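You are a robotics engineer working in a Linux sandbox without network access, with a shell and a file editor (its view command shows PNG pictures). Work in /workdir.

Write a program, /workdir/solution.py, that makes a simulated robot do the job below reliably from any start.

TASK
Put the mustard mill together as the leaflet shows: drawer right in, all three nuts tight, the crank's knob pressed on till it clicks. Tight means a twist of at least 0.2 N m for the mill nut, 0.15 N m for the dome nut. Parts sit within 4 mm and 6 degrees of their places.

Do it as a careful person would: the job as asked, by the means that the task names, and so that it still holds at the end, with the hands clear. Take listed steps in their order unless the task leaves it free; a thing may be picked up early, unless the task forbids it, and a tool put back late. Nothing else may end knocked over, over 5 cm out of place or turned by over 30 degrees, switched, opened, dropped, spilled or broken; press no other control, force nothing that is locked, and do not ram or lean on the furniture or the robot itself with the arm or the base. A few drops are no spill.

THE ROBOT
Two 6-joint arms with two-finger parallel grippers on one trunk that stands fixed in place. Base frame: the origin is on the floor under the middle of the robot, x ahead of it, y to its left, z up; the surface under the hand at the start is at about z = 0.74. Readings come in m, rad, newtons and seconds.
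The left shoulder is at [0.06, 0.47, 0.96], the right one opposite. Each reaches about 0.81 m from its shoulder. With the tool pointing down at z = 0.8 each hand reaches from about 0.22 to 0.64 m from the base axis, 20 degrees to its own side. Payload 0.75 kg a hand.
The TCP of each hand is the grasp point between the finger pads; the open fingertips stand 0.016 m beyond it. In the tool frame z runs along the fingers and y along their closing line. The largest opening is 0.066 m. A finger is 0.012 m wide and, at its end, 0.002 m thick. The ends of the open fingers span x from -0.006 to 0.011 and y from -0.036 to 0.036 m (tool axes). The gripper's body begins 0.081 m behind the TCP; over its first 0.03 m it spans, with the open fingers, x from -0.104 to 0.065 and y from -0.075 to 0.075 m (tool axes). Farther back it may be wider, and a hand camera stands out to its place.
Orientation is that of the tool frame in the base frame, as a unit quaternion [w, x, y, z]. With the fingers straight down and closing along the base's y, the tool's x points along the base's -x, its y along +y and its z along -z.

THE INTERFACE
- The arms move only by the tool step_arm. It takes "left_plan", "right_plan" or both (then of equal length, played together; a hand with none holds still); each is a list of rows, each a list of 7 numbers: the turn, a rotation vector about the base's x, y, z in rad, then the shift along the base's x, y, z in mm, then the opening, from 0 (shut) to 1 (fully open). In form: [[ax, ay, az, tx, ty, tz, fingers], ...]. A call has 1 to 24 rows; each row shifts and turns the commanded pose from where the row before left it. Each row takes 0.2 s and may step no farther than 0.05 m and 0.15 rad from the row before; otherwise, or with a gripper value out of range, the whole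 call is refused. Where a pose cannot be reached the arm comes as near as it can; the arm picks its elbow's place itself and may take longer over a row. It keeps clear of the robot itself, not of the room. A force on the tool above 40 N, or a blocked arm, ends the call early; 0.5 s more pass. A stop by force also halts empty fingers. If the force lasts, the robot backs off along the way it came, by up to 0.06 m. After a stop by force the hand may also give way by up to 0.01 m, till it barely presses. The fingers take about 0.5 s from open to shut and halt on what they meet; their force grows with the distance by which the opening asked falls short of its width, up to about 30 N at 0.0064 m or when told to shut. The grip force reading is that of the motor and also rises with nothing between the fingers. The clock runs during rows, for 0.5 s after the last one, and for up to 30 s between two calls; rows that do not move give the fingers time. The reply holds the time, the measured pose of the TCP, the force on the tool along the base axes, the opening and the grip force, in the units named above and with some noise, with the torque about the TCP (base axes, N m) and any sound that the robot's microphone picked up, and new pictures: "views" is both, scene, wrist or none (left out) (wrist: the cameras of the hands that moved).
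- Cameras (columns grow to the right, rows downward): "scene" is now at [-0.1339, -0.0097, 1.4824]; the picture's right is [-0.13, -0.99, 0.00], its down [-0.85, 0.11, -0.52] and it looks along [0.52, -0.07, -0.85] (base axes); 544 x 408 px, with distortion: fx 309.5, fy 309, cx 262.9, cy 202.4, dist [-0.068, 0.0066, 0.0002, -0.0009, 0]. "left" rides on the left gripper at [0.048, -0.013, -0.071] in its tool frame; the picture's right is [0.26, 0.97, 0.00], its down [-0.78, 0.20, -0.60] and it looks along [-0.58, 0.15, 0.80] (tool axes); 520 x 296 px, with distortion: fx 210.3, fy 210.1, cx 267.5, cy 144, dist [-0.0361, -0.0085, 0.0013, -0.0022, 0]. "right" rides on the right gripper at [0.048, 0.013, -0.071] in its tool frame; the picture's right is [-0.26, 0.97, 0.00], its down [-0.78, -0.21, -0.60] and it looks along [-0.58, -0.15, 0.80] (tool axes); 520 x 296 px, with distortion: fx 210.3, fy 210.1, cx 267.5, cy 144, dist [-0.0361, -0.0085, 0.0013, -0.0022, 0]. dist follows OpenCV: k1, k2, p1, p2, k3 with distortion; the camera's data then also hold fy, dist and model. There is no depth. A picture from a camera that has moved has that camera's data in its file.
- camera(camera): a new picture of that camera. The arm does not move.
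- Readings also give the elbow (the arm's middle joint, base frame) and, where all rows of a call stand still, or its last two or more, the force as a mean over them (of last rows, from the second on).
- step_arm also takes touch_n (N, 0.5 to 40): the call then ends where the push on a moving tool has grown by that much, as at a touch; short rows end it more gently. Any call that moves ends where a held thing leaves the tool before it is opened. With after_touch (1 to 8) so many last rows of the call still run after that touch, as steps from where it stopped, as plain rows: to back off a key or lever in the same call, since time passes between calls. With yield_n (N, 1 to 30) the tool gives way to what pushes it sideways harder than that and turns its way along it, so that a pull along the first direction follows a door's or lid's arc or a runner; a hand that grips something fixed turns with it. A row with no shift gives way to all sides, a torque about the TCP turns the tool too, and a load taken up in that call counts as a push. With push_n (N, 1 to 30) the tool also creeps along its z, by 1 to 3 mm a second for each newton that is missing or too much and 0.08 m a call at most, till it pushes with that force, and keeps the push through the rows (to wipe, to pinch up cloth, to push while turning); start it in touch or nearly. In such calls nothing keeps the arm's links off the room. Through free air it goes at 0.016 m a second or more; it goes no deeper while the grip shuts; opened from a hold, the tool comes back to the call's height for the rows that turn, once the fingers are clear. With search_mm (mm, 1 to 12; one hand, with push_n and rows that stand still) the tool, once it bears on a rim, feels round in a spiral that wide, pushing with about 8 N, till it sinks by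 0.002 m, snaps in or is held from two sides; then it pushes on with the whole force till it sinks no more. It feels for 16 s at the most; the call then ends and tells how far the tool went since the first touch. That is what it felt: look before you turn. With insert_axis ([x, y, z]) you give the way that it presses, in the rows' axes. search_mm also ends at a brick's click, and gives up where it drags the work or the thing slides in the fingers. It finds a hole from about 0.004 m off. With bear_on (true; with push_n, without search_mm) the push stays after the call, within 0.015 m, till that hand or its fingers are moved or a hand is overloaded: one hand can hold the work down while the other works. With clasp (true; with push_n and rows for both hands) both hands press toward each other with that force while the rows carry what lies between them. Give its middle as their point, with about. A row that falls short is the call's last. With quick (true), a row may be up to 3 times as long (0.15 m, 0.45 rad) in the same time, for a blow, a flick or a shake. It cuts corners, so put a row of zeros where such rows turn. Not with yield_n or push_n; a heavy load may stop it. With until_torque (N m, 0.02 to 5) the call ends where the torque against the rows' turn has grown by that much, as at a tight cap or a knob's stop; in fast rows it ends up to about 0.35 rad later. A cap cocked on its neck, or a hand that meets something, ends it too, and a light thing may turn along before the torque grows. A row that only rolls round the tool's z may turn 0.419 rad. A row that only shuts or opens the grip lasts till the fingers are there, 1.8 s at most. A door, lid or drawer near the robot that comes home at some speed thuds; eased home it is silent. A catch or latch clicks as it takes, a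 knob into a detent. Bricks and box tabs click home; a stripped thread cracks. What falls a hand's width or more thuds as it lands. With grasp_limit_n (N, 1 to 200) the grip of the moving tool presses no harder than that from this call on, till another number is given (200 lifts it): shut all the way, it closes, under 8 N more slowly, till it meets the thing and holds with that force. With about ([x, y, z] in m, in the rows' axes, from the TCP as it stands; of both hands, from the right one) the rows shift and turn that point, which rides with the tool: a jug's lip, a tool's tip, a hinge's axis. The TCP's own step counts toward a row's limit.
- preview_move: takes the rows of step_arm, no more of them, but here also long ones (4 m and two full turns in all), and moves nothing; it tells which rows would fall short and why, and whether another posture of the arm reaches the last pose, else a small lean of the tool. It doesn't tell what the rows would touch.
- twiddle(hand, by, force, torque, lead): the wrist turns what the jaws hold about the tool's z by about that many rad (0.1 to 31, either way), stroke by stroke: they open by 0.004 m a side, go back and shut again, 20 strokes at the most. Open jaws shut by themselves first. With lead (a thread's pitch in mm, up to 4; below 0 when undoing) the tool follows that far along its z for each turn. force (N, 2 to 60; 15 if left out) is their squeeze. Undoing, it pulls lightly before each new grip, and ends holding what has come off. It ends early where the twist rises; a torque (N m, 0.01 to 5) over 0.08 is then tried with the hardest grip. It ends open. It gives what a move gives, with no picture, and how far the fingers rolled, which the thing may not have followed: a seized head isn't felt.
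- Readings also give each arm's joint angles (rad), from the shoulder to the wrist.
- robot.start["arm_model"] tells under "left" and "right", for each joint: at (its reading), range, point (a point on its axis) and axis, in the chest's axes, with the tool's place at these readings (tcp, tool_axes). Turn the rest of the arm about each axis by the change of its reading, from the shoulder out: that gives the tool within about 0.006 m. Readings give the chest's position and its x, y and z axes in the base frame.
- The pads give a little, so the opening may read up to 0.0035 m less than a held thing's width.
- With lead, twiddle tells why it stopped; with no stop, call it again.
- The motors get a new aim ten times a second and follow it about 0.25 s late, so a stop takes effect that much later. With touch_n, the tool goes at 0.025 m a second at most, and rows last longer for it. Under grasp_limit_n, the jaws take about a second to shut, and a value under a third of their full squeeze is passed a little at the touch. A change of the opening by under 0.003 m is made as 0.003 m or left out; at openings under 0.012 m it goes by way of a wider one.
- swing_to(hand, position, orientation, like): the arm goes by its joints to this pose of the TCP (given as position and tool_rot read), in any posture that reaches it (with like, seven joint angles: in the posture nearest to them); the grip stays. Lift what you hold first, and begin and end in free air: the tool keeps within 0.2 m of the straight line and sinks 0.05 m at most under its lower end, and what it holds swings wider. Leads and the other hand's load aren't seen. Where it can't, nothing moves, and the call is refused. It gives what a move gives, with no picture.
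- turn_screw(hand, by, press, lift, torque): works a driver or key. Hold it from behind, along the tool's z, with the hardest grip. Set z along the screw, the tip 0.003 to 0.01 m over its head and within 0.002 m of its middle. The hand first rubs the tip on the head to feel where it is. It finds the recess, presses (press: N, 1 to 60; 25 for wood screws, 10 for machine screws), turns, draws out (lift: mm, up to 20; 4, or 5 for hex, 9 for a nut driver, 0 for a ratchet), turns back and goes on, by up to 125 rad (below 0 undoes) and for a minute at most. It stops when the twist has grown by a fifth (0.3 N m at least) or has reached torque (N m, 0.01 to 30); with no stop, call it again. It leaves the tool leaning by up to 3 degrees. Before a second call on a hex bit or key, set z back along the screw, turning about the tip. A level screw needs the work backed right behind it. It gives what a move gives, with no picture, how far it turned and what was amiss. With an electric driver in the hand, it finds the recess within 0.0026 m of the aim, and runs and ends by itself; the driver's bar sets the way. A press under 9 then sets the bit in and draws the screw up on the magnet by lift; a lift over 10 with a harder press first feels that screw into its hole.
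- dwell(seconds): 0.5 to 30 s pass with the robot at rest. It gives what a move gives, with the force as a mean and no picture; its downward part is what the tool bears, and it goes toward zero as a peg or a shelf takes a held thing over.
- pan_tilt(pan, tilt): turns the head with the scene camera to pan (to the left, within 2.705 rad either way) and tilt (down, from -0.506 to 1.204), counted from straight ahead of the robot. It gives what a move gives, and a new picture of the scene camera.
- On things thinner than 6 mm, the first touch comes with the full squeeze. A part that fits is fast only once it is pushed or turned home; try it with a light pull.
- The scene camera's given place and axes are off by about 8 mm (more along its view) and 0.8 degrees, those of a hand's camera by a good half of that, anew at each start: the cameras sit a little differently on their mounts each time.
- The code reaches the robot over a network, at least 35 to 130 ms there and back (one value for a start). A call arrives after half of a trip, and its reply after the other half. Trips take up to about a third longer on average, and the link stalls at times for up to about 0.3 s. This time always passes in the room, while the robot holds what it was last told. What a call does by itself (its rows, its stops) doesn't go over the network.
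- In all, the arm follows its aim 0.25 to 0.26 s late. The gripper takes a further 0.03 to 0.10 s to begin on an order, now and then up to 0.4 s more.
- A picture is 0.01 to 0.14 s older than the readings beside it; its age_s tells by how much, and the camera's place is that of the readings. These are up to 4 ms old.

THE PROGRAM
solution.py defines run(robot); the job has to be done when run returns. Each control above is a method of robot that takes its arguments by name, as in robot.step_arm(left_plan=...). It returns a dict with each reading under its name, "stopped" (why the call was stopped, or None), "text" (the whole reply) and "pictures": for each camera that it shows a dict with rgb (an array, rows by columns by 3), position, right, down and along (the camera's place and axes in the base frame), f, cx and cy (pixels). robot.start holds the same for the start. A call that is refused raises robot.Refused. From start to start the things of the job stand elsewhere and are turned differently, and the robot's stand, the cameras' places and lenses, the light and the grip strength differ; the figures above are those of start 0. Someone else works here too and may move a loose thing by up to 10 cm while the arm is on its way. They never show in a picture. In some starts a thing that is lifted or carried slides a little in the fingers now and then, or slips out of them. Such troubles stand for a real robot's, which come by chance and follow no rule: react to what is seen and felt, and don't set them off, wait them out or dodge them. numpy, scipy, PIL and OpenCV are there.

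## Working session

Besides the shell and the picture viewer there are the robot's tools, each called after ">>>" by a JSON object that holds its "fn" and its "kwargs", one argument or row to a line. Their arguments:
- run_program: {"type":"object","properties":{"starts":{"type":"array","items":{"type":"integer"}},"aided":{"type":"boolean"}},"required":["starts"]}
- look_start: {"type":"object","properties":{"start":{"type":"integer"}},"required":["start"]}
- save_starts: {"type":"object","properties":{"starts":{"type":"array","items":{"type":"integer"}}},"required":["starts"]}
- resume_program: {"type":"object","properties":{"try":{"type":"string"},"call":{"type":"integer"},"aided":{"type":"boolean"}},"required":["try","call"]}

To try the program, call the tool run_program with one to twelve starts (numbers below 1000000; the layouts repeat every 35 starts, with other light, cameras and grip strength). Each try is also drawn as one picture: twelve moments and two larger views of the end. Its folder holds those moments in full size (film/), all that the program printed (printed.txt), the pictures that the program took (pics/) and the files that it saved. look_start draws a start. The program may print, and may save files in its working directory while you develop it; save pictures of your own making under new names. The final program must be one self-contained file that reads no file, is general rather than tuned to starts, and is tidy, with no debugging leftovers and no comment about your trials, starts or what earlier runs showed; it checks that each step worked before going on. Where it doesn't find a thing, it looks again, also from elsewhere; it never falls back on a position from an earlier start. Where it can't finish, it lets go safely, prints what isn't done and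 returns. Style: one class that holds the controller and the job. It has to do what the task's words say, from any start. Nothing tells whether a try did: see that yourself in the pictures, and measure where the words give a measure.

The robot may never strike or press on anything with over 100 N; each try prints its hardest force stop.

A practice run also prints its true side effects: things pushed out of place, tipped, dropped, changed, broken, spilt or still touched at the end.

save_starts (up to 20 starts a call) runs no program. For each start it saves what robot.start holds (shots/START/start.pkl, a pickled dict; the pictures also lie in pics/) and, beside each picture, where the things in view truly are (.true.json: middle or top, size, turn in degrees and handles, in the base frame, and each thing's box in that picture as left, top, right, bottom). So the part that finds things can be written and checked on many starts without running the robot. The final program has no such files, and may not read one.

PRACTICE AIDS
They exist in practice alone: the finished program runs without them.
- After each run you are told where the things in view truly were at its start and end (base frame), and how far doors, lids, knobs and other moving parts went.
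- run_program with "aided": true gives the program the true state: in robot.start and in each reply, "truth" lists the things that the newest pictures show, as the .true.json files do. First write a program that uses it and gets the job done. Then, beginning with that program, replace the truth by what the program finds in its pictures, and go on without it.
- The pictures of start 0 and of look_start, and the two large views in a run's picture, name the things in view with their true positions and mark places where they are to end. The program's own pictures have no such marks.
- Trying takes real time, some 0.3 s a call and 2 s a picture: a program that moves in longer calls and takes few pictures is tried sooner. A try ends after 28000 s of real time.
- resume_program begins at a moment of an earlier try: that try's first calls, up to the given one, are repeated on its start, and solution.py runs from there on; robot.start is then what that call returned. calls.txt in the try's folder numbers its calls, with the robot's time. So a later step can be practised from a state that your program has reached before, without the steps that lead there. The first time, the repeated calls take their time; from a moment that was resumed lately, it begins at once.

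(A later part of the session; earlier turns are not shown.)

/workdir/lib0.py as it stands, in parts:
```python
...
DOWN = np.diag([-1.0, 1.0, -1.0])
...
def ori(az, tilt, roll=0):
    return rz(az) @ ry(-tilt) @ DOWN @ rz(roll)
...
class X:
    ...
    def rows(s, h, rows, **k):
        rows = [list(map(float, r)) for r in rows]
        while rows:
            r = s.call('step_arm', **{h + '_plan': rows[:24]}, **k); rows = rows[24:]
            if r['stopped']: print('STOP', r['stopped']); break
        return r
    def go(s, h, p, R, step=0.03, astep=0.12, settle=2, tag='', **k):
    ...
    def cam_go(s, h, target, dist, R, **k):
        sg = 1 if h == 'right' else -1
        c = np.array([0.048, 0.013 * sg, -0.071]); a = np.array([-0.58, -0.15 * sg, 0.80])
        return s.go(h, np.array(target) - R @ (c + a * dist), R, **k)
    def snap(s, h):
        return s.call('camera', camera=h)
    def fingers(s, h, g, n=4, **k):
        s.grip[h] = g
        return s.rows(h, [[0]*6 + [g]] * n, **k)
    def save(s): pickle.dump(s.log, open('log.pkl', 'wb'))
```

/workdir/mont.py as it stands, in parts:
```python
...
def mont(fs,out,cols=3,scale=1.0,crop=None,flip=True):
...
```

>>> {"fn": "run_program", "kwargs": {
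  "starts": [0],
  "aided": true
}}

```text
start 0: the program ran to its end; ended at 31 s after 19 calls; force stops 0; side effects: none; picture: runs/006_start0/film.png
truly, at the start (base frame, m): mill drawer middle [0.325, 0.106, 0.766], turned 4.0 degrees; grinding ring middle [0.354, -0.25, 0.761], turned 8.0 degrees; grinding cone middle [0.317, -0.113, 0.809], turned -1.0 degrees; brass hopper middle [0.544, 0.202, 0.773], turned 117.0 degrees; black pillar middle [0.527, -0.206, 0.777], turned -92.0 degrees; black pillar middle [0.629, -0.342, 0.749], turned -90.0 degrees; mill bridge middle [0.46, 0.223, 0.76], turned -90.0 degrees; red crank middle [0.395, 0.255, 0.761], turned -73.0 degrees; mill nut middle [0.466, -0.275, 0.755], turned -166.0 degrees; mill nut middle [0.559, -0.395, 0.755], turned -13.0 degrees; dome nut middle [0.34, -0.351, 0.757], turned -31.0 degrees; crank knob middle [0.44, -0.404, 0.761], turned 72.0 degrees; mill body middle [0.482, -0.067, 0.821], turned -90.0 degrees; mill work board middle [0.44, -0.067, 0.752], turned -90.0 degrees; mustard mill leaflet middle [0.751, -0.061, 0.873], turned -100.0 degrees
truly, at the end (base frame, m): mill drawer middle [0.325, 0.106, 0.766], turned 5.0 degrees; grinding ring middle [0.354, -0.25, 0.761], turned 8.0 degrees; grinding cone middle [0.317, -0.113, 0.809], turned -1.0 degrees; brass hopper middle [0.544, 0.202, 0.773], turned 118.0 degrees; black pillar middle [0.527, -0.206, 0.777], turned -92.0 degrees; black pillar middle [0.629, -0.342, 0.749], turned -90.0 degrees; mill bridge middle [0.46, 0.223, 0.76], turned -90.0 degrees; red crank middle [0.395, 0.255, 0.761], turned -73.0 degrees; mill nut middle [0.466, -0.275, 0.755], turned -165.0 degrees; mill nut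 middle [0.559, -0.395, 0.755], turned -13.0 degrees; dome nut middle [0.34, -0.351, 0.757], turned -30.0 degrees; crank knob middle [0.44, -0.403, 0.761], turned 72.0 degrees; mill body middle [0.482, -0.067, 0.821], turned -90.0 degrees; mill work board middle [0.44, -0.067, 0.752], turned -90.0 degrees; mustard mill leaflet middle [0.751, -0.061, 0.873], turned -100.0 degrees
635, 0.752, -1.138] ik [ 0.66 -0.11  0.    2.16  0.63  0.72 -1.14] t 6.1
3 cone right cmd [ 0.3109 -0.1475  0.863 ] err mm [ 3.2 -0.9  5.3] deg [ 0.8 -0.7 -0.2] F [0.9, -0.1, 4.2] q [0.728, 0.15, 0.0, 2.232, 1.016, 0.429, -1.543] ik [ 0.74  0.16  0.    2.23  1.    0.43 -1.52] t 7.8
4 cone right cmd [ 0.3118 -0.1425  0.808 ] err mm [ 0.8 -1.6  2. ] deg [-0.  -0.2 -0. ] F [0.2, 0.6, 5.1] q [0.744, 0.325, 0.0, 2.243, 1.395, 0.36, -1.944] ik [ 0.75  0.33  0.    2.24  1.41  0.36 -1.95] t 9.4
5 cone right cmd [ 0.3118 -0.1425  0.793 ] err mm [-1.  -0.8 -1.4] deg [-0.2  0.1 -0.1] F [-0.4, -1.6, 4.8] q [0.749, 0.38, 0.0, 2.243, 1.538, 0.351, -2.091] ik [ 0.75  0.38  0.    2.24  1.53  0.35 -2.09] t 10.6
6  right cmd [ 0.3118 -0.1725  0.943 ] err mm [ -9.7  -0.6 -11.7] deg [-0.6  1.   1. ] F [-0.2, 0.3, -5.4] q [0.684, -0.052, 0.0, 2.21, 0.693, 0.644, -1.216] ik [ 0.67 -0.06  0.    2.18  0.68  0.65 -1.19] t 12.7
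8  right cmd [ 0.47 -0.18  0.9 ] err mm [2.1 1.8 2.1] deg [-1.4 -1.1  0.5] F [-9.7, -7.5, 0.4] q [0.635, 0.468, 0.0, 1.45, -0.054, 1.051, 0.122] ik [ 0.62  0.46  0.    1.47 -0.02  1.04  0.11] t 17.2
9  right cmd [ 0.49 -0.17  0.8 ] err mm [-1.4  0.   1.1] deg [-0.   0.  -0.6] F [-8.3, -5.5, 2.8] q [0.618, 0.677, 0.0, 1.45, -0.024, 0.843, 0.119] ik [ 0.62  0.68  0.    1.45 -0.02  0.84  0.1 ] t 18.9
None [0.4907, -0.1685, 0.8001] [-10.4, -7.2, 2.4] [-9.74, -7.1, 2.13] [[0.482, -0.067, 0.821]]
None [0.4914, -0.1644, 0.8007] [-9.5, -8.2, 2.6] [-9.63, -7.95, 2.42] [[0.482, -0.067, 0.821]]
None [0.4914, -0.1602, 0.8011] [-10.1, -7.3, 1.8] [-9.65, -8.34, 1.95] [[0.482, -0.067, 0.821]]
None [0.4915, -0.1546, 0.8011] [-9.6, -8.5, 1.8] [-10.08, -8.21, 2.34] [[0.482, -0.067, 0.821]]
None [0.4915, -0.1509, 0.8012] [-10.0, -9.5, 2.0] [-10.52, -9.34, 2.65] [[0.482, -0.067, 0.821]]
None [0.4926, -0.1509, 0.8011] [-12.9, -12.4, 4.8] [-13.23, -13.01, 4.45] [[0.482, -0.067, 0.821]]
None [0.494, -0.1513, 0.8011] [-16.9, -17.2, 6.4] [-16.18, -16.83, 6.78] [[0.482, -0.067, 0.821]]
None [0.4954, -0.1513, 0.8009] [-19.6, -21.1, 8.0] [-19.43, -20.62, 7.91] [[0.482, -0.067, 0.821]]
18  right cmd [ 0.49 -0.17  0.8 ] err mm [-2.2 15.8 -7.8] deg [ 0.9 -0.1  0.3] F [10.8, 8.0, -3.6] q [0.639, 0.714, 0.0, 1.417, -0.01, 0.827, 0.117] ik [ 0.62  0.68  0.    1.45 -0.02  0.84  0.1 ] t 29.2
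19  right cmd [ 0.47 -0.18  0.95] err mm [-1.   4.4 -3.6] deg [-0.2  0.6  0.6] F [-1.6, -0.4, -4.9] q [0.628, 0.428, 0.0, 1.363, -0.012, 1.189, 0.098] ik [ 0.62  0.41  0.    1.38 -0.02  1.18  0.1 ] t 31.4
```

```bash
cd /workdir; python3 mont.py 006 1 8 2 1.8 right; cat > e1.py <<'E'
def run(robot):
    x = X(robot)
    h = 'right'
    x.grip[h] = 0
    for i in range(8):
        r = x.rows(h, [[0, 0, 0, 0, 5, 0, 0]] + [[0] * 7] * 2)
        print(r['stopped'], r['right_position'], r['right_force'], r.get('right_mean force'), [o['centre'] for o in r['truth'] if o['name'] == 'mill body'])
        if r['stopped']: break
    x.snap('scene'); print([o['centre'] for o in x.last['truth'] if o['name'] == 'mill body'])
    x.rows(h, [[0, 0, 0, 0, -10, 0, 0]] * 7)
    x.save()
E
cat lib0.py e1.py > solution.py
```

```text
3
```

>>> {"fn": "resume_program", "kwargs": {
  "try": "006_start0",
  "call": 17,
  "aided": true
}}

```text
start 0: the program ran to its end; ended at 32 s after 4 calls; force stops 1, the hardest at 40 N; side effects: none; picture: runs/007_start0/film.png
truly, at the start (base frame, m): mill drawer middle [0.325, 0.106, 0.766], turned 4.0 degrees; grinding ring middle [0.354, -0.25, 0.761], turned 8.0 degrees; grinding cone middle [0.317, -0.113, 0.809], turned -1.0 degrees; brass hopper middle [0.544, 0.202, 0.773], turned 117.0 degrees; black pillar middle [0.527, -0.206, 0.777], turned -92.0 degrees; black pillar middle [0.629, -0.342, 0.749], turned -90.0 degrees; mill bridge middle [0.46, 0.223, 0.76], turned -90.0 degrees; red crank middle [0.395, 0.255, 0.761], turned -73.0 degrees; mill nut middle [0.466, -0.275, 0.755], turned -166.0 degrees; mill nut middle [0.559, -0.395, 0.755], turned -13.0 degrees; dome nut middle [0.34, -0.351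, 0.757], turned -31.0 degrees; crank knob middle [0.44, -0.404, 0.761], turned 72.0 degrees; mill body middle [0.482, -0.067, 0.821], turned -90.0 degrees; mill work board middle [0.44, -0.067, 0.752], turned -90.0 degrees; mustard mill leaflet middle [0.751, -0.061, 0.873], turned -100.0 degrees
truly, at the end (base frame, m): mill drawer middle [0.325, 0.106, 0.766], turned 5.0 degrees; grinding ring middle [0.354, -0.25, 0.761], turned 8.0 degrees; grinding cone middle [0.317, -0.113, 0.809], turned -1.0 degrees; brass hopper middle [0.544, 0.202, 0.773], turned 118.0 degrees; black pillar middle [0.527, -0.206, 0.777], turned -92.0 degrees; black pillar middle [0.629, -0.342, 0.749], turned -90.0 degrees; mill bridge middle [0.46, 0.223, 0.76], turned -90.0 degrees; red crank middle [0.395, 0.255, 0.761], turned -73.0 degrees; mill nut middle [0.466, -0.275, 0.755], turned -165.0 degrees; mill nut middle [0.559, -0.395, 0.755], turned -13.0 degrees; dome nut middle [0.34, -0.351, 0.757], turned -30.0 degrees; crank knob middle [0.44, -0.403, 0.761], turned 72.0 degrees; mill body middle [0.482, -0.067, 0.821], turned -90.0 degrees; mill work board middle [0.44, -0.067, 0.752], turned -90.0 degrees; mustard mill leaflet middle [0.751, -0.061, 0.873], turned -100.0 degrees
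None [0.497, -0.1512, 0.8007] [-22.0, -24.1, 11.0] [-22.34, -24.56, 11.18] [[0.482, -0.067, 0.821]]
STOP stopped in row 3 (right hand): the force on the tool passed its limit at 40 N (the readings are from after the stop); the commanded pose is now the measured one
stopped in row 3 (right hand): the force on the tool passed its limit at 40 N (the readings are from after the stop); the commanded pose is now the measured one [0.4999, -0.1541, 0.8009] [-1.0, -1.5, 0.6] [-24.61, -28.13, 12.28] [[0.482, -0.067, 0.821]]
[[0.482, -0.067, 0.821]]
```

View /workdir/pics/m.png

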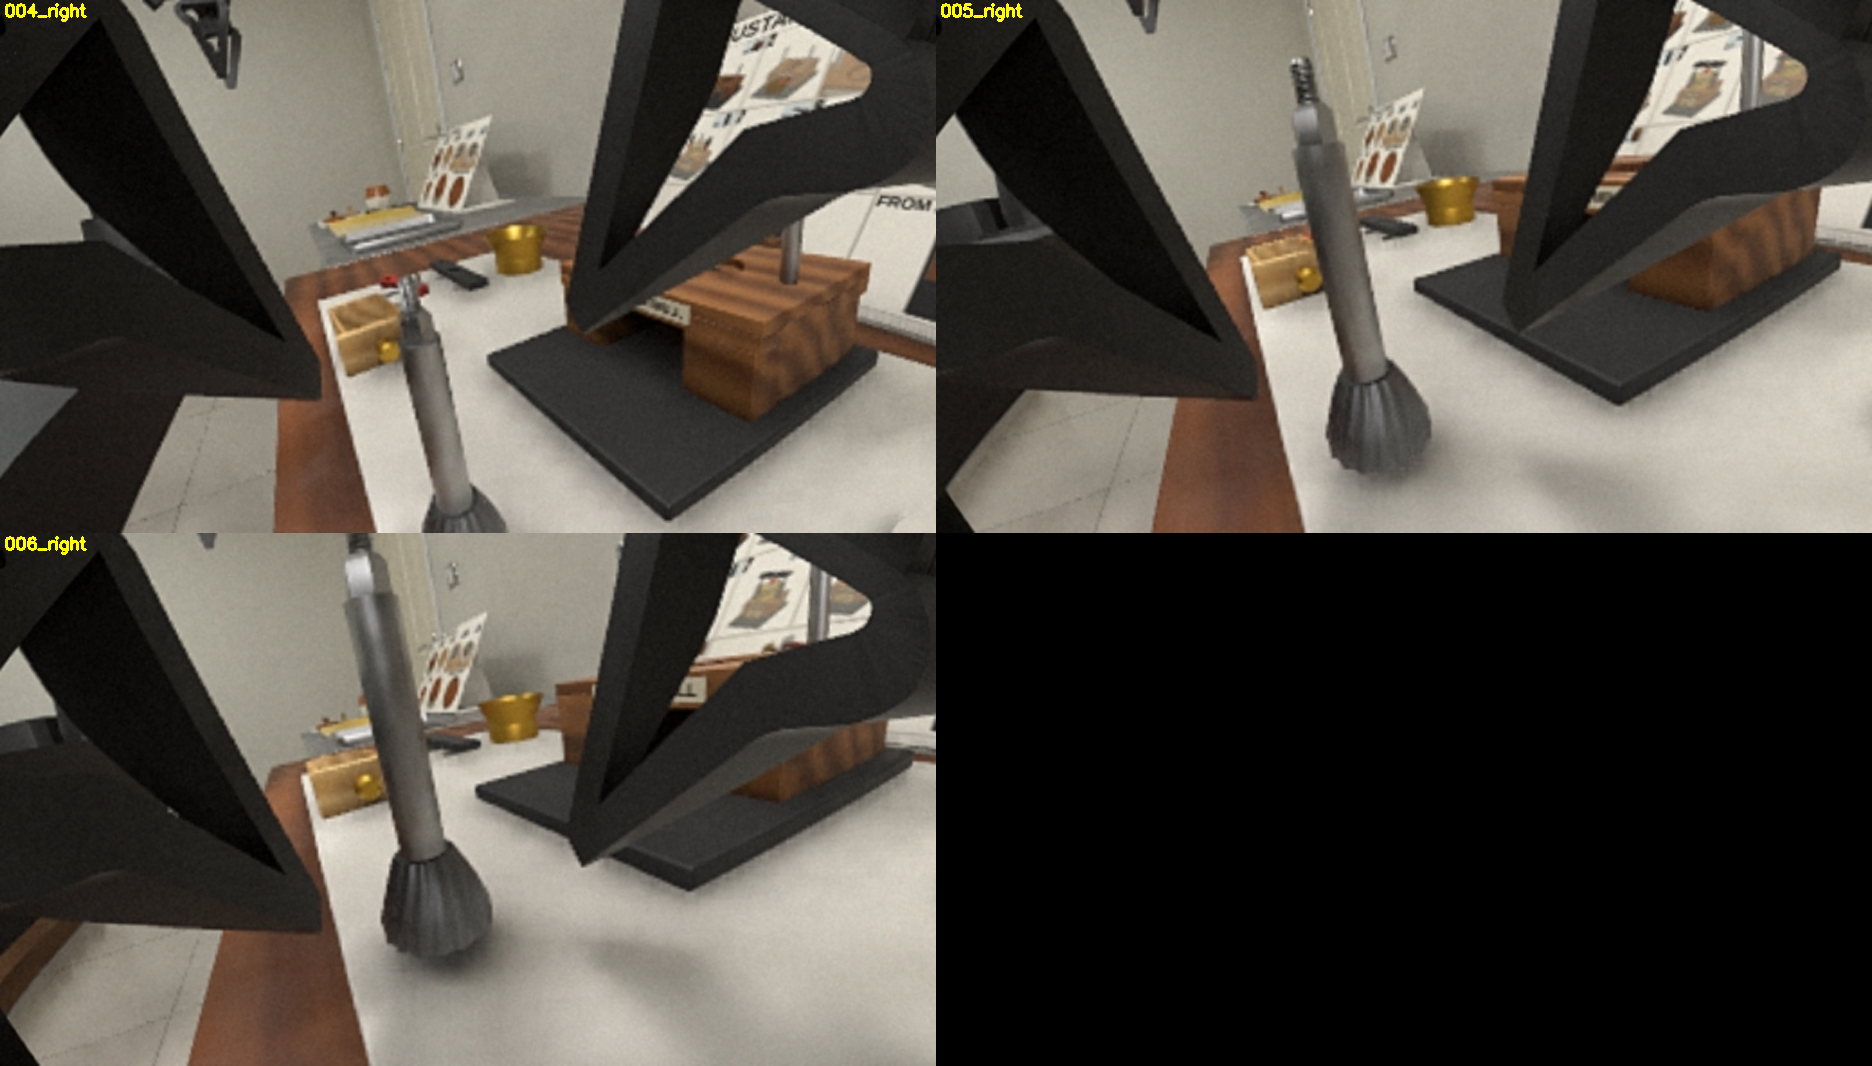

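```bash
cd /workdir; cat > e1.py <<'E'
def run(robot):
    x = X(robot)
    t0 = time.time()
    x.go('left', [0.3, 0.3, 1.0], DOWN)
    x.go('right', [0.36, -0.08, 0.97], ori(0, 0))
    x.cam_go('left', [0.36, -0.08, 1.04], 0.26, ori(-90, 50), views='both')
    x.cam_go('left', [0.36, -0.08, 1.0], 0.2, ori(-90, 50), views='both')
    x.fingers('right', 0.3); x.snap('left')
    x.fingers('right', 1)
    x.go('right', [0.36, -0.08, 0.97], ori(45, 0)); x.snap('left')
    x.go('right', [0.36, -0.08, 0.97], ori(90, 0)); x.snap('left')
    x.go('right', [0.36, -0.08, 0.97], ori(135, 0)); x.snap('left')
    x.go('right', [0.36, -0.08, 0.97], ori(180, 0)); x.snap('left'); x.snap('scene')
    x.go('left', [0.3, 0.3, 1.0], DOWN)
    x.go('right', [0.40, -0.33, 0.9], ori(180, -33)); x.snap('scene')
    for g in (1, 0.75, 0.5, 0.25, 0):
        x.fingers('right', g); x.snap('right'); print(x.last['right_gripper_width'])
    x.fingers('right', 1)
    x.go('right', [0.45, -0.15, 0.96], ori(215, -33), views='both')
    for p in ([0.51, -0.067, 0.96], [0.51, -0.067, 0.92], [0.51, -0.122, 0.92], [0.51, -0.012, 0.92], [0.46, -0.067, 0.92]):
        x.go('right', p, ori(220, -33), views='both')
    print(time.time() - t0)
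    x.save()
E
cat lib0.py e1.py > solution.py
```

```text
(no output)
```

>>> {"fn": "run_program", "kwargs": {
  "starts": [0],
  "aided": true
}}

```text
start 0: the program ran to its end; ended at 47 s after 36 calls; force stops 0; side effects: none; picture: runs/008_start0/film.png
truly, at the start (base frame, m): mill drawer middle [0.325, 0.106, 0.766], turned 4.0 degrees; grinding ring middle [0.354, -0.25, 0.761], turned 8.0 degrees; grinding cone middle [0.317, -0.113, 0.809], turned -1.0 degrees; brass hopper middle [0.544, 0.202, 0.773], turned 117.0 degrees; black pillar middle [0.527, -0.206, 0.777], turned -92.0 degrees; black pillar middle [0.629, -0.342, 0.749], turned -90.0 degrees; mill bridge middle [0.46, 0.223, 0.76], turned -90.0 degrees; red crank middle [0.395, 0.255, 0.761], turned -73.0 degrees; mill nut middle [0.466, -0.275, 0.755], turned -166.0 degrees; mill nut middle [0.559, -0.395, 0.755], turned -13.0 degrees; dome nut middle [0.34, -0.351, 0.757], turned -31.0 degrees; crank knob middle [0.44, -0.404, 0.761], turned 72.0 degrees; mill body middle [0.482, -0.067, 0.821], turned -90.0 degrees; mill work board middle [0.44, -0.067, 0.752], turned -90.0 degrees; mustard mill leaflet middle [0.751, -0.061, 0.873], turned -100.0 degrees
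truly, at the end (base frame, m): mill drawer middle [0.325, 0.106, 0.766], turned 4.0 degrees; grinding ring middle [0.354, -0.25, 0.761], turned 8.0 degrees; grinding cone middle [0.317, -0.113, 0.809], turned -1.0 degrees; brass hopper middle [0.544, 0.202, 0.773], turned 117.0 degrees; black pillar middle [0.527, -0.206, 0.777], turned -92.0 degrees; black pillar middle [0.629, -0.342, 0.749], turned -90.0 degrees; mill bridge middle [0.46, 0.223, 0.76], turned -90.0 degrees; red crank middle [0.395, 0.255, 0.761], turned -73.0 degrees; mill nut middle [0.466, -0.275, 0.755], turned -166.0 degrees; mill nut middle [0.559, -0.395, 0.755], turned -13.0 degrees; dome nut middle [0.34, -0.351, 0.757], turned -31.0 degrees; crank knob middle [0.44, -0.404, 0.761], turned 72.0 degrees; mill body middle [0.482, -0.067, 0.821], turned -90.0 degrees; mill work board middle [0.44, -0.067, 0.752], turned -90.0 degrees; mustard mill leaflet middle [0.751, -0.061, 0.873], turned -100.0 degrees
8, -2.4] q [0.911, 0.499, 0.0, 1.161, 0.021, 1.496, -0.663] ik [ 0.92  0.49  0.    1.17  0.    1.48 -0.66] t 17.6
12  right cmd [ 0.36 -0.08  0.97] err mm [ 1.6  1.3 -1.1] deg [0.5 0.9 0.2] F [-4.8, -3.4, -1.4] q [0.908, 0.499, 0.0, 1.161, 0.017, 1.485, -1.454] ik [ 0.92  0.49  0.    1.17 -0.    1.48 -1.44] t 20.0
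14  right cmd [ 0.36 -0.08  0.97] err mm [ 1.  -1.2 -1.7] deg [-0.1  1.1 -0.3] F [-0.7, 0.1, -1.9] q [0.906, 0.499, 0.0, 1.162, 0.016, 1.494, -2.232] ik [ 0.92  0.49  0.    1.17  0.    1.48 -2.23] t 22.4
17  left cmd [0.3 0.3 1. ] err mm [-2.1 -4.2  2.6] deg [ 1.3 -0.1 -1.7] F [2.8, -3.2, 0.0] q [0.646, -0.183, 0.0, 1.967, -0.019, 1.37, 0.62] ik [ 0.62 -0.19  0.    1.98 -0.    1.35  0.62] t 26.5
18  right cmd [ 0.4  -0.33  0.9 ] err mm [-1.   0.4  4.3] deg [0.1 0.2 1.3] F [7.8, 4.0, -1.1] q [0.538, -0.073, 0.0, 2.335, -0.654, 0.452, -2.094] ik [ 0.54 -0.06  0.    2.34 -0.7   0.45 -2.02] t 29.2
0.066
0.05
0.033
0.016
0.0
31  right cmd [ 0.45 -0.15  0.96] err mm [ 0.7 -3.1 -2.5] deg [ 0.3  0.7 -0.1] F [-7.5, -5.9, -0.9] q [0.696, 0.202, 0.0, 1.766, -0.066, 0.604, -3.009] ik [ 0.71  0.2   0.    1.76 -0.09  0.61 -2.98] t 41.1
32  right cmd [ 0.51  -0.067  0.96 ] err mm [-2.4  1.7 -2.8] deg [-0.  -0.2 -0.5] F [-10.8, -9.3, -2.0] q [0.747, 0.524, 0.0, 1.267, -0.051, 0.773, -3.058] ik [ 0.74  0.52  0.    1.25 -0.03  0.79 -3.09] t 42.8
33  right cmd [ 0.51  -0.067  0.92 ] err mm [-0.2  3.7 34.1] deg [ 0.3 -0.6 -0.6] F [0.2, 0.0, 3.7] q [0.747, 0.532, 0.0, 1.267, -0.051, 0.756, -3.058] ik [ 0.74  0.56  0.    1.33 -0.03  0.68 -3.08] t 43.6
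    right hand out of reach, approached as far as the arm can row 1 (row 1: joint 6 at its end (1 is at the shoulder); short by 0.009 m and 0.017 rad)
34  right cmd [ 0.51  -0.122  0.92 ] err mm [-5.1 53.5 16.7] deg [-0.7  0.  -0.4] F [8.9, 9.1, 0.2] q [0.747, 0.532, 0.0, 1.321, -0.056, 0.721, -3.058] ik [0.65 0.45 0.   1.52 0.05 0.6  3.06] t 44.4
    right hand out of reach, approached as far as the arm can row 1 (row 1: joint 6 at its end (1 is at the shoulder); short by 0.01 m and 0.017 rad)
35  right cmd [ 0.51  -0.012  0.92 ] err mm [ 0.4 -5.2  4. ] deg [-0.3 -0.5 -0.1] F [-9.5, -9.9, -0.5] q [0.81, 0.689, 0.0, 1.093, -0.099, 0.787, -2.983] ik [ 0.81  0.71  0.    1.07 -0.09  0.79 -2.98] t 45.7
36  right cmd [ 0.46  -0.067  0.92 ] err mm [ 1.4  2.5 -7.7] deg [-0.4  0.4  0.4] F [10.6, 10.5, -1.2] q [0.81, 0.469, 0.0, 1.511, -0.101, 0.599, -2.971] ik [ 0.81  0.45  0.    1.53 -0.11  0.6  -2.96] t 47.2
44.03578305244446
```

```bash
cd /workdir; python3 mont.py 008 1 14 3 1.25 left
```

```text
6
```

View /workdir/pics/m.png

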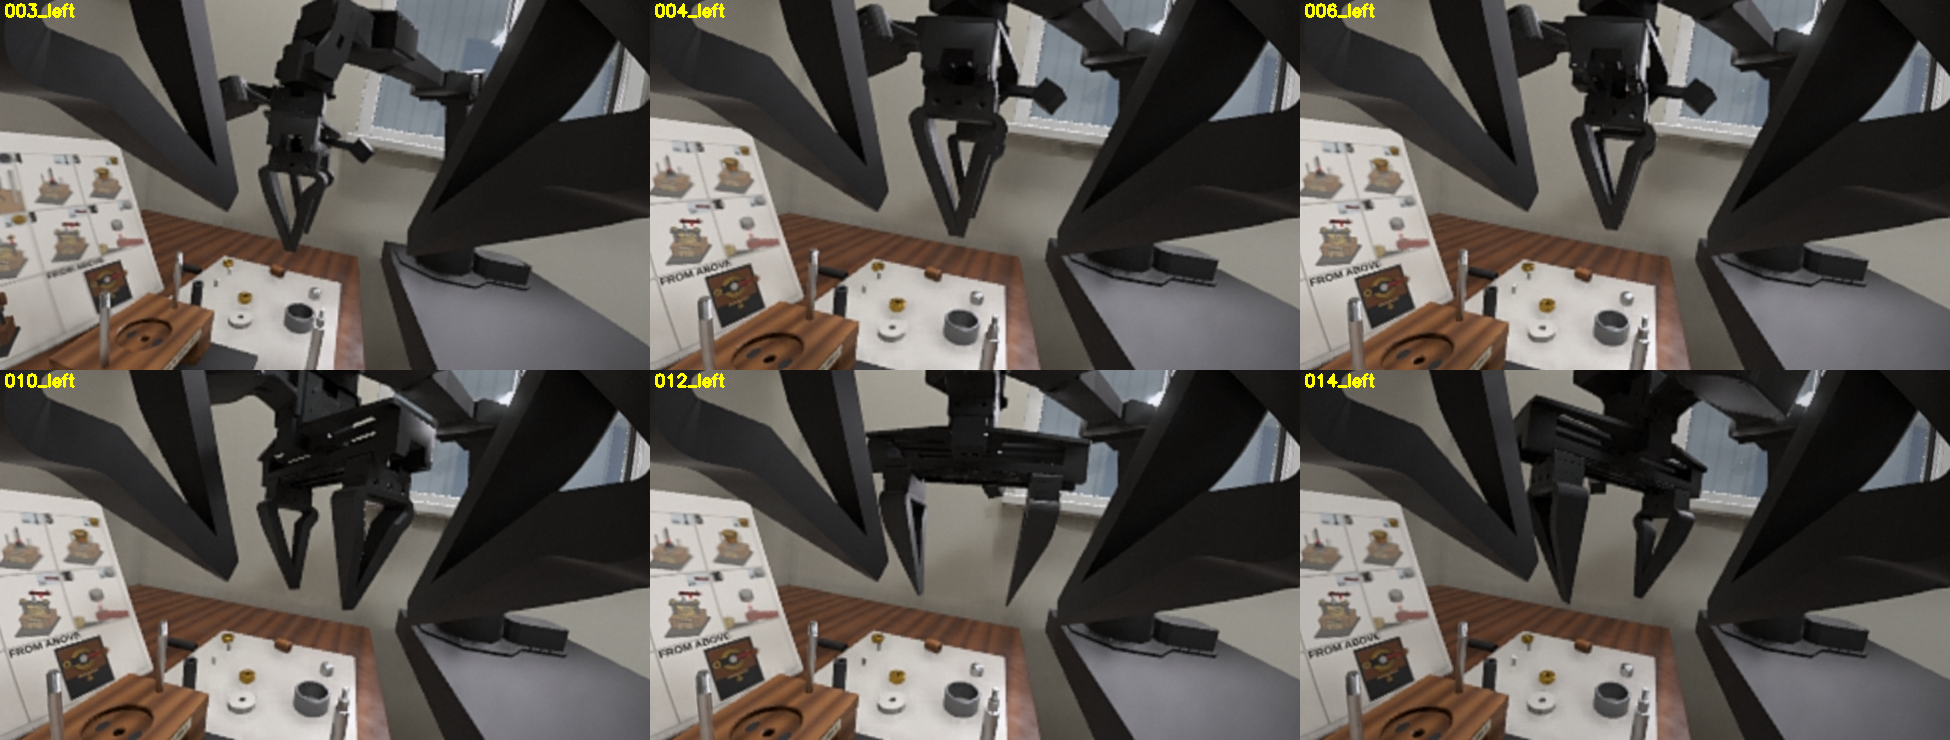

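```bash
cd /workdir; python3 - <<'E'
import glob
from mont import mont
fs=sorted(glob.glob('runs/008*/pics/*right.png'))[1:]
sc=sorted(glob.glob('runs/008*/pics/*scene.png'))
print(fs,sc)
mont([fs[0],fs[2],fs[4]]+fs[5:],'pics/m.png',3,1.2,flip=False)
mont([sc[4],sc[6]],'pics/m1.png',2,2.6,crop=(150,0,470,260))
E
```

```text
['runs/008_start0/pics/024_right.png', 'runs/008_start0/pics/026_right.png', 'runs/008_start0/pics/028_right.png', 'runs/008_start0/pics/031_right.png', 'runs/008_start0/pics/033_right.png', 'runs/008_start0/pics/035_right.png', 'runs/008_start0/pics/036_right.png', 'runs/008_start0/pics/037_right.png', 'runs/008_start0/pics/038_right.png', 'runs/008_start0/pics/039_right.png', 'runs/008_start0/pics/040_right.png'] ['runs/008_start0/pics/000_scene.png', 'runs/008_start0/pics/003_scene.png', 'runs/008_start0/pics/004_scene.png', 'runs/008_start0/pics/018_scene.png', 'runs/008_start0/pics/022_scene.png', 'runs/008_start0/pics/035_scene.png', 'runs/008_start0/pics/036_scene.png', 'runs/008_start0/pics/037_scene.png', 'runs/008_start0/pics/038_scene.png', 'runs/008_start0/pics/039_scene.png', 'runs/008_start0/pics/040_scene.png']
```

View /workdir/pics/m.png

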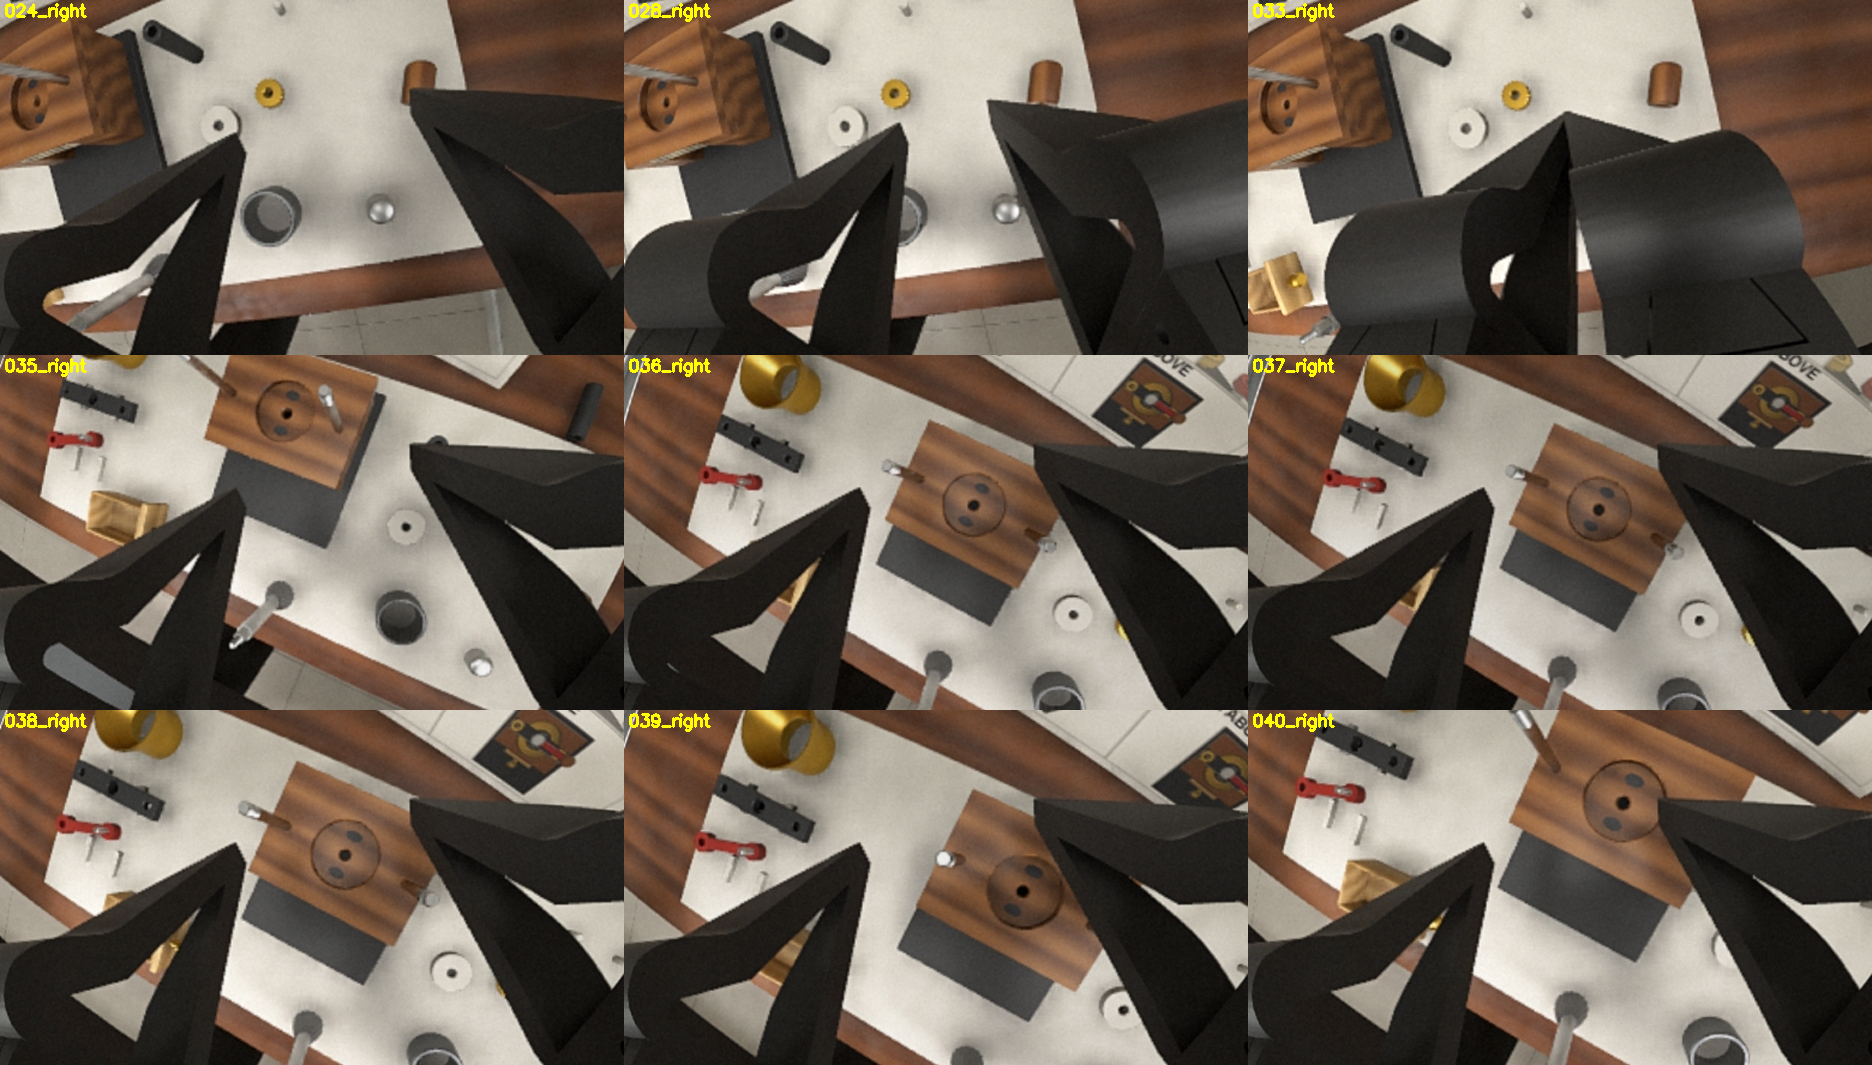

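```bash
mkdir -p /workdir/src; cd /workdir; cat > zoom.py <<'E'
import cv2,sys,numpy as np
def zoom(f,x0,y0,x1,y1,s=6,gamma=1.0,out=None):
    im=cv2.imread(f) if isinstance(f,str) else f
    im=(255*(im/255.)**gamma).astype(np.uint8)
    z=cv2.resize(im[y0:y1,x0:x1],None,fx=s,fy=s,interpolation=cv2.INTER_CUBIC)
    st=10 if s>=5 else 20
    for x in range((x0//st+1)*st,x1,st):
        u=int((x-x0+.5)*s); cv2.line(z,(u,0),(u,8),(0,255,0),1); cv2.putText(z,str(x),(u-12,20),0,0.38,(0,255,0),1)
        for y in range((y0//st+1)*st,y1,st): cv2.circle(z,(u,int((y-y0+.5)*s)),1,(0,255,0),-1)
    for y in range((y0//st+1)*st,y1,st):
        v=int((y-y0+.5)*s); cv2.line(z,(0,v),(8,v),(0,255,0),1); cv2.putText(z,str(y),(10,v+4),0,0.38,(0,255,0),1)
    if out: cv2.imwrite(out,z)
    return z
if __name__=='__main__':
    zoom(sys.argv[1],*map(int,sys.argv[2:7]),gamma=float(sys.argv[7]) if len(sys.argv)>7 else 1,out='pics/z.png')
E
python3 - <<'E'
from zoom import zoom
import numpy as np,cv2
a=zoom('runs/008_start0/pics/036_right.png',190,40,400,240,4)
b=zoom('runs/005_start0/pics/099_right.png',110,0,400,296,3,0.7)
H=max(a.shape[0],b.shape[0])
cv2.imwrite('pics/z.png',np.hstack([cv2.copyMakeBorder(i,0,H-i.shape[0],0,0,0) for i in (a,b)]))
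E
```

```text
(no output)
```

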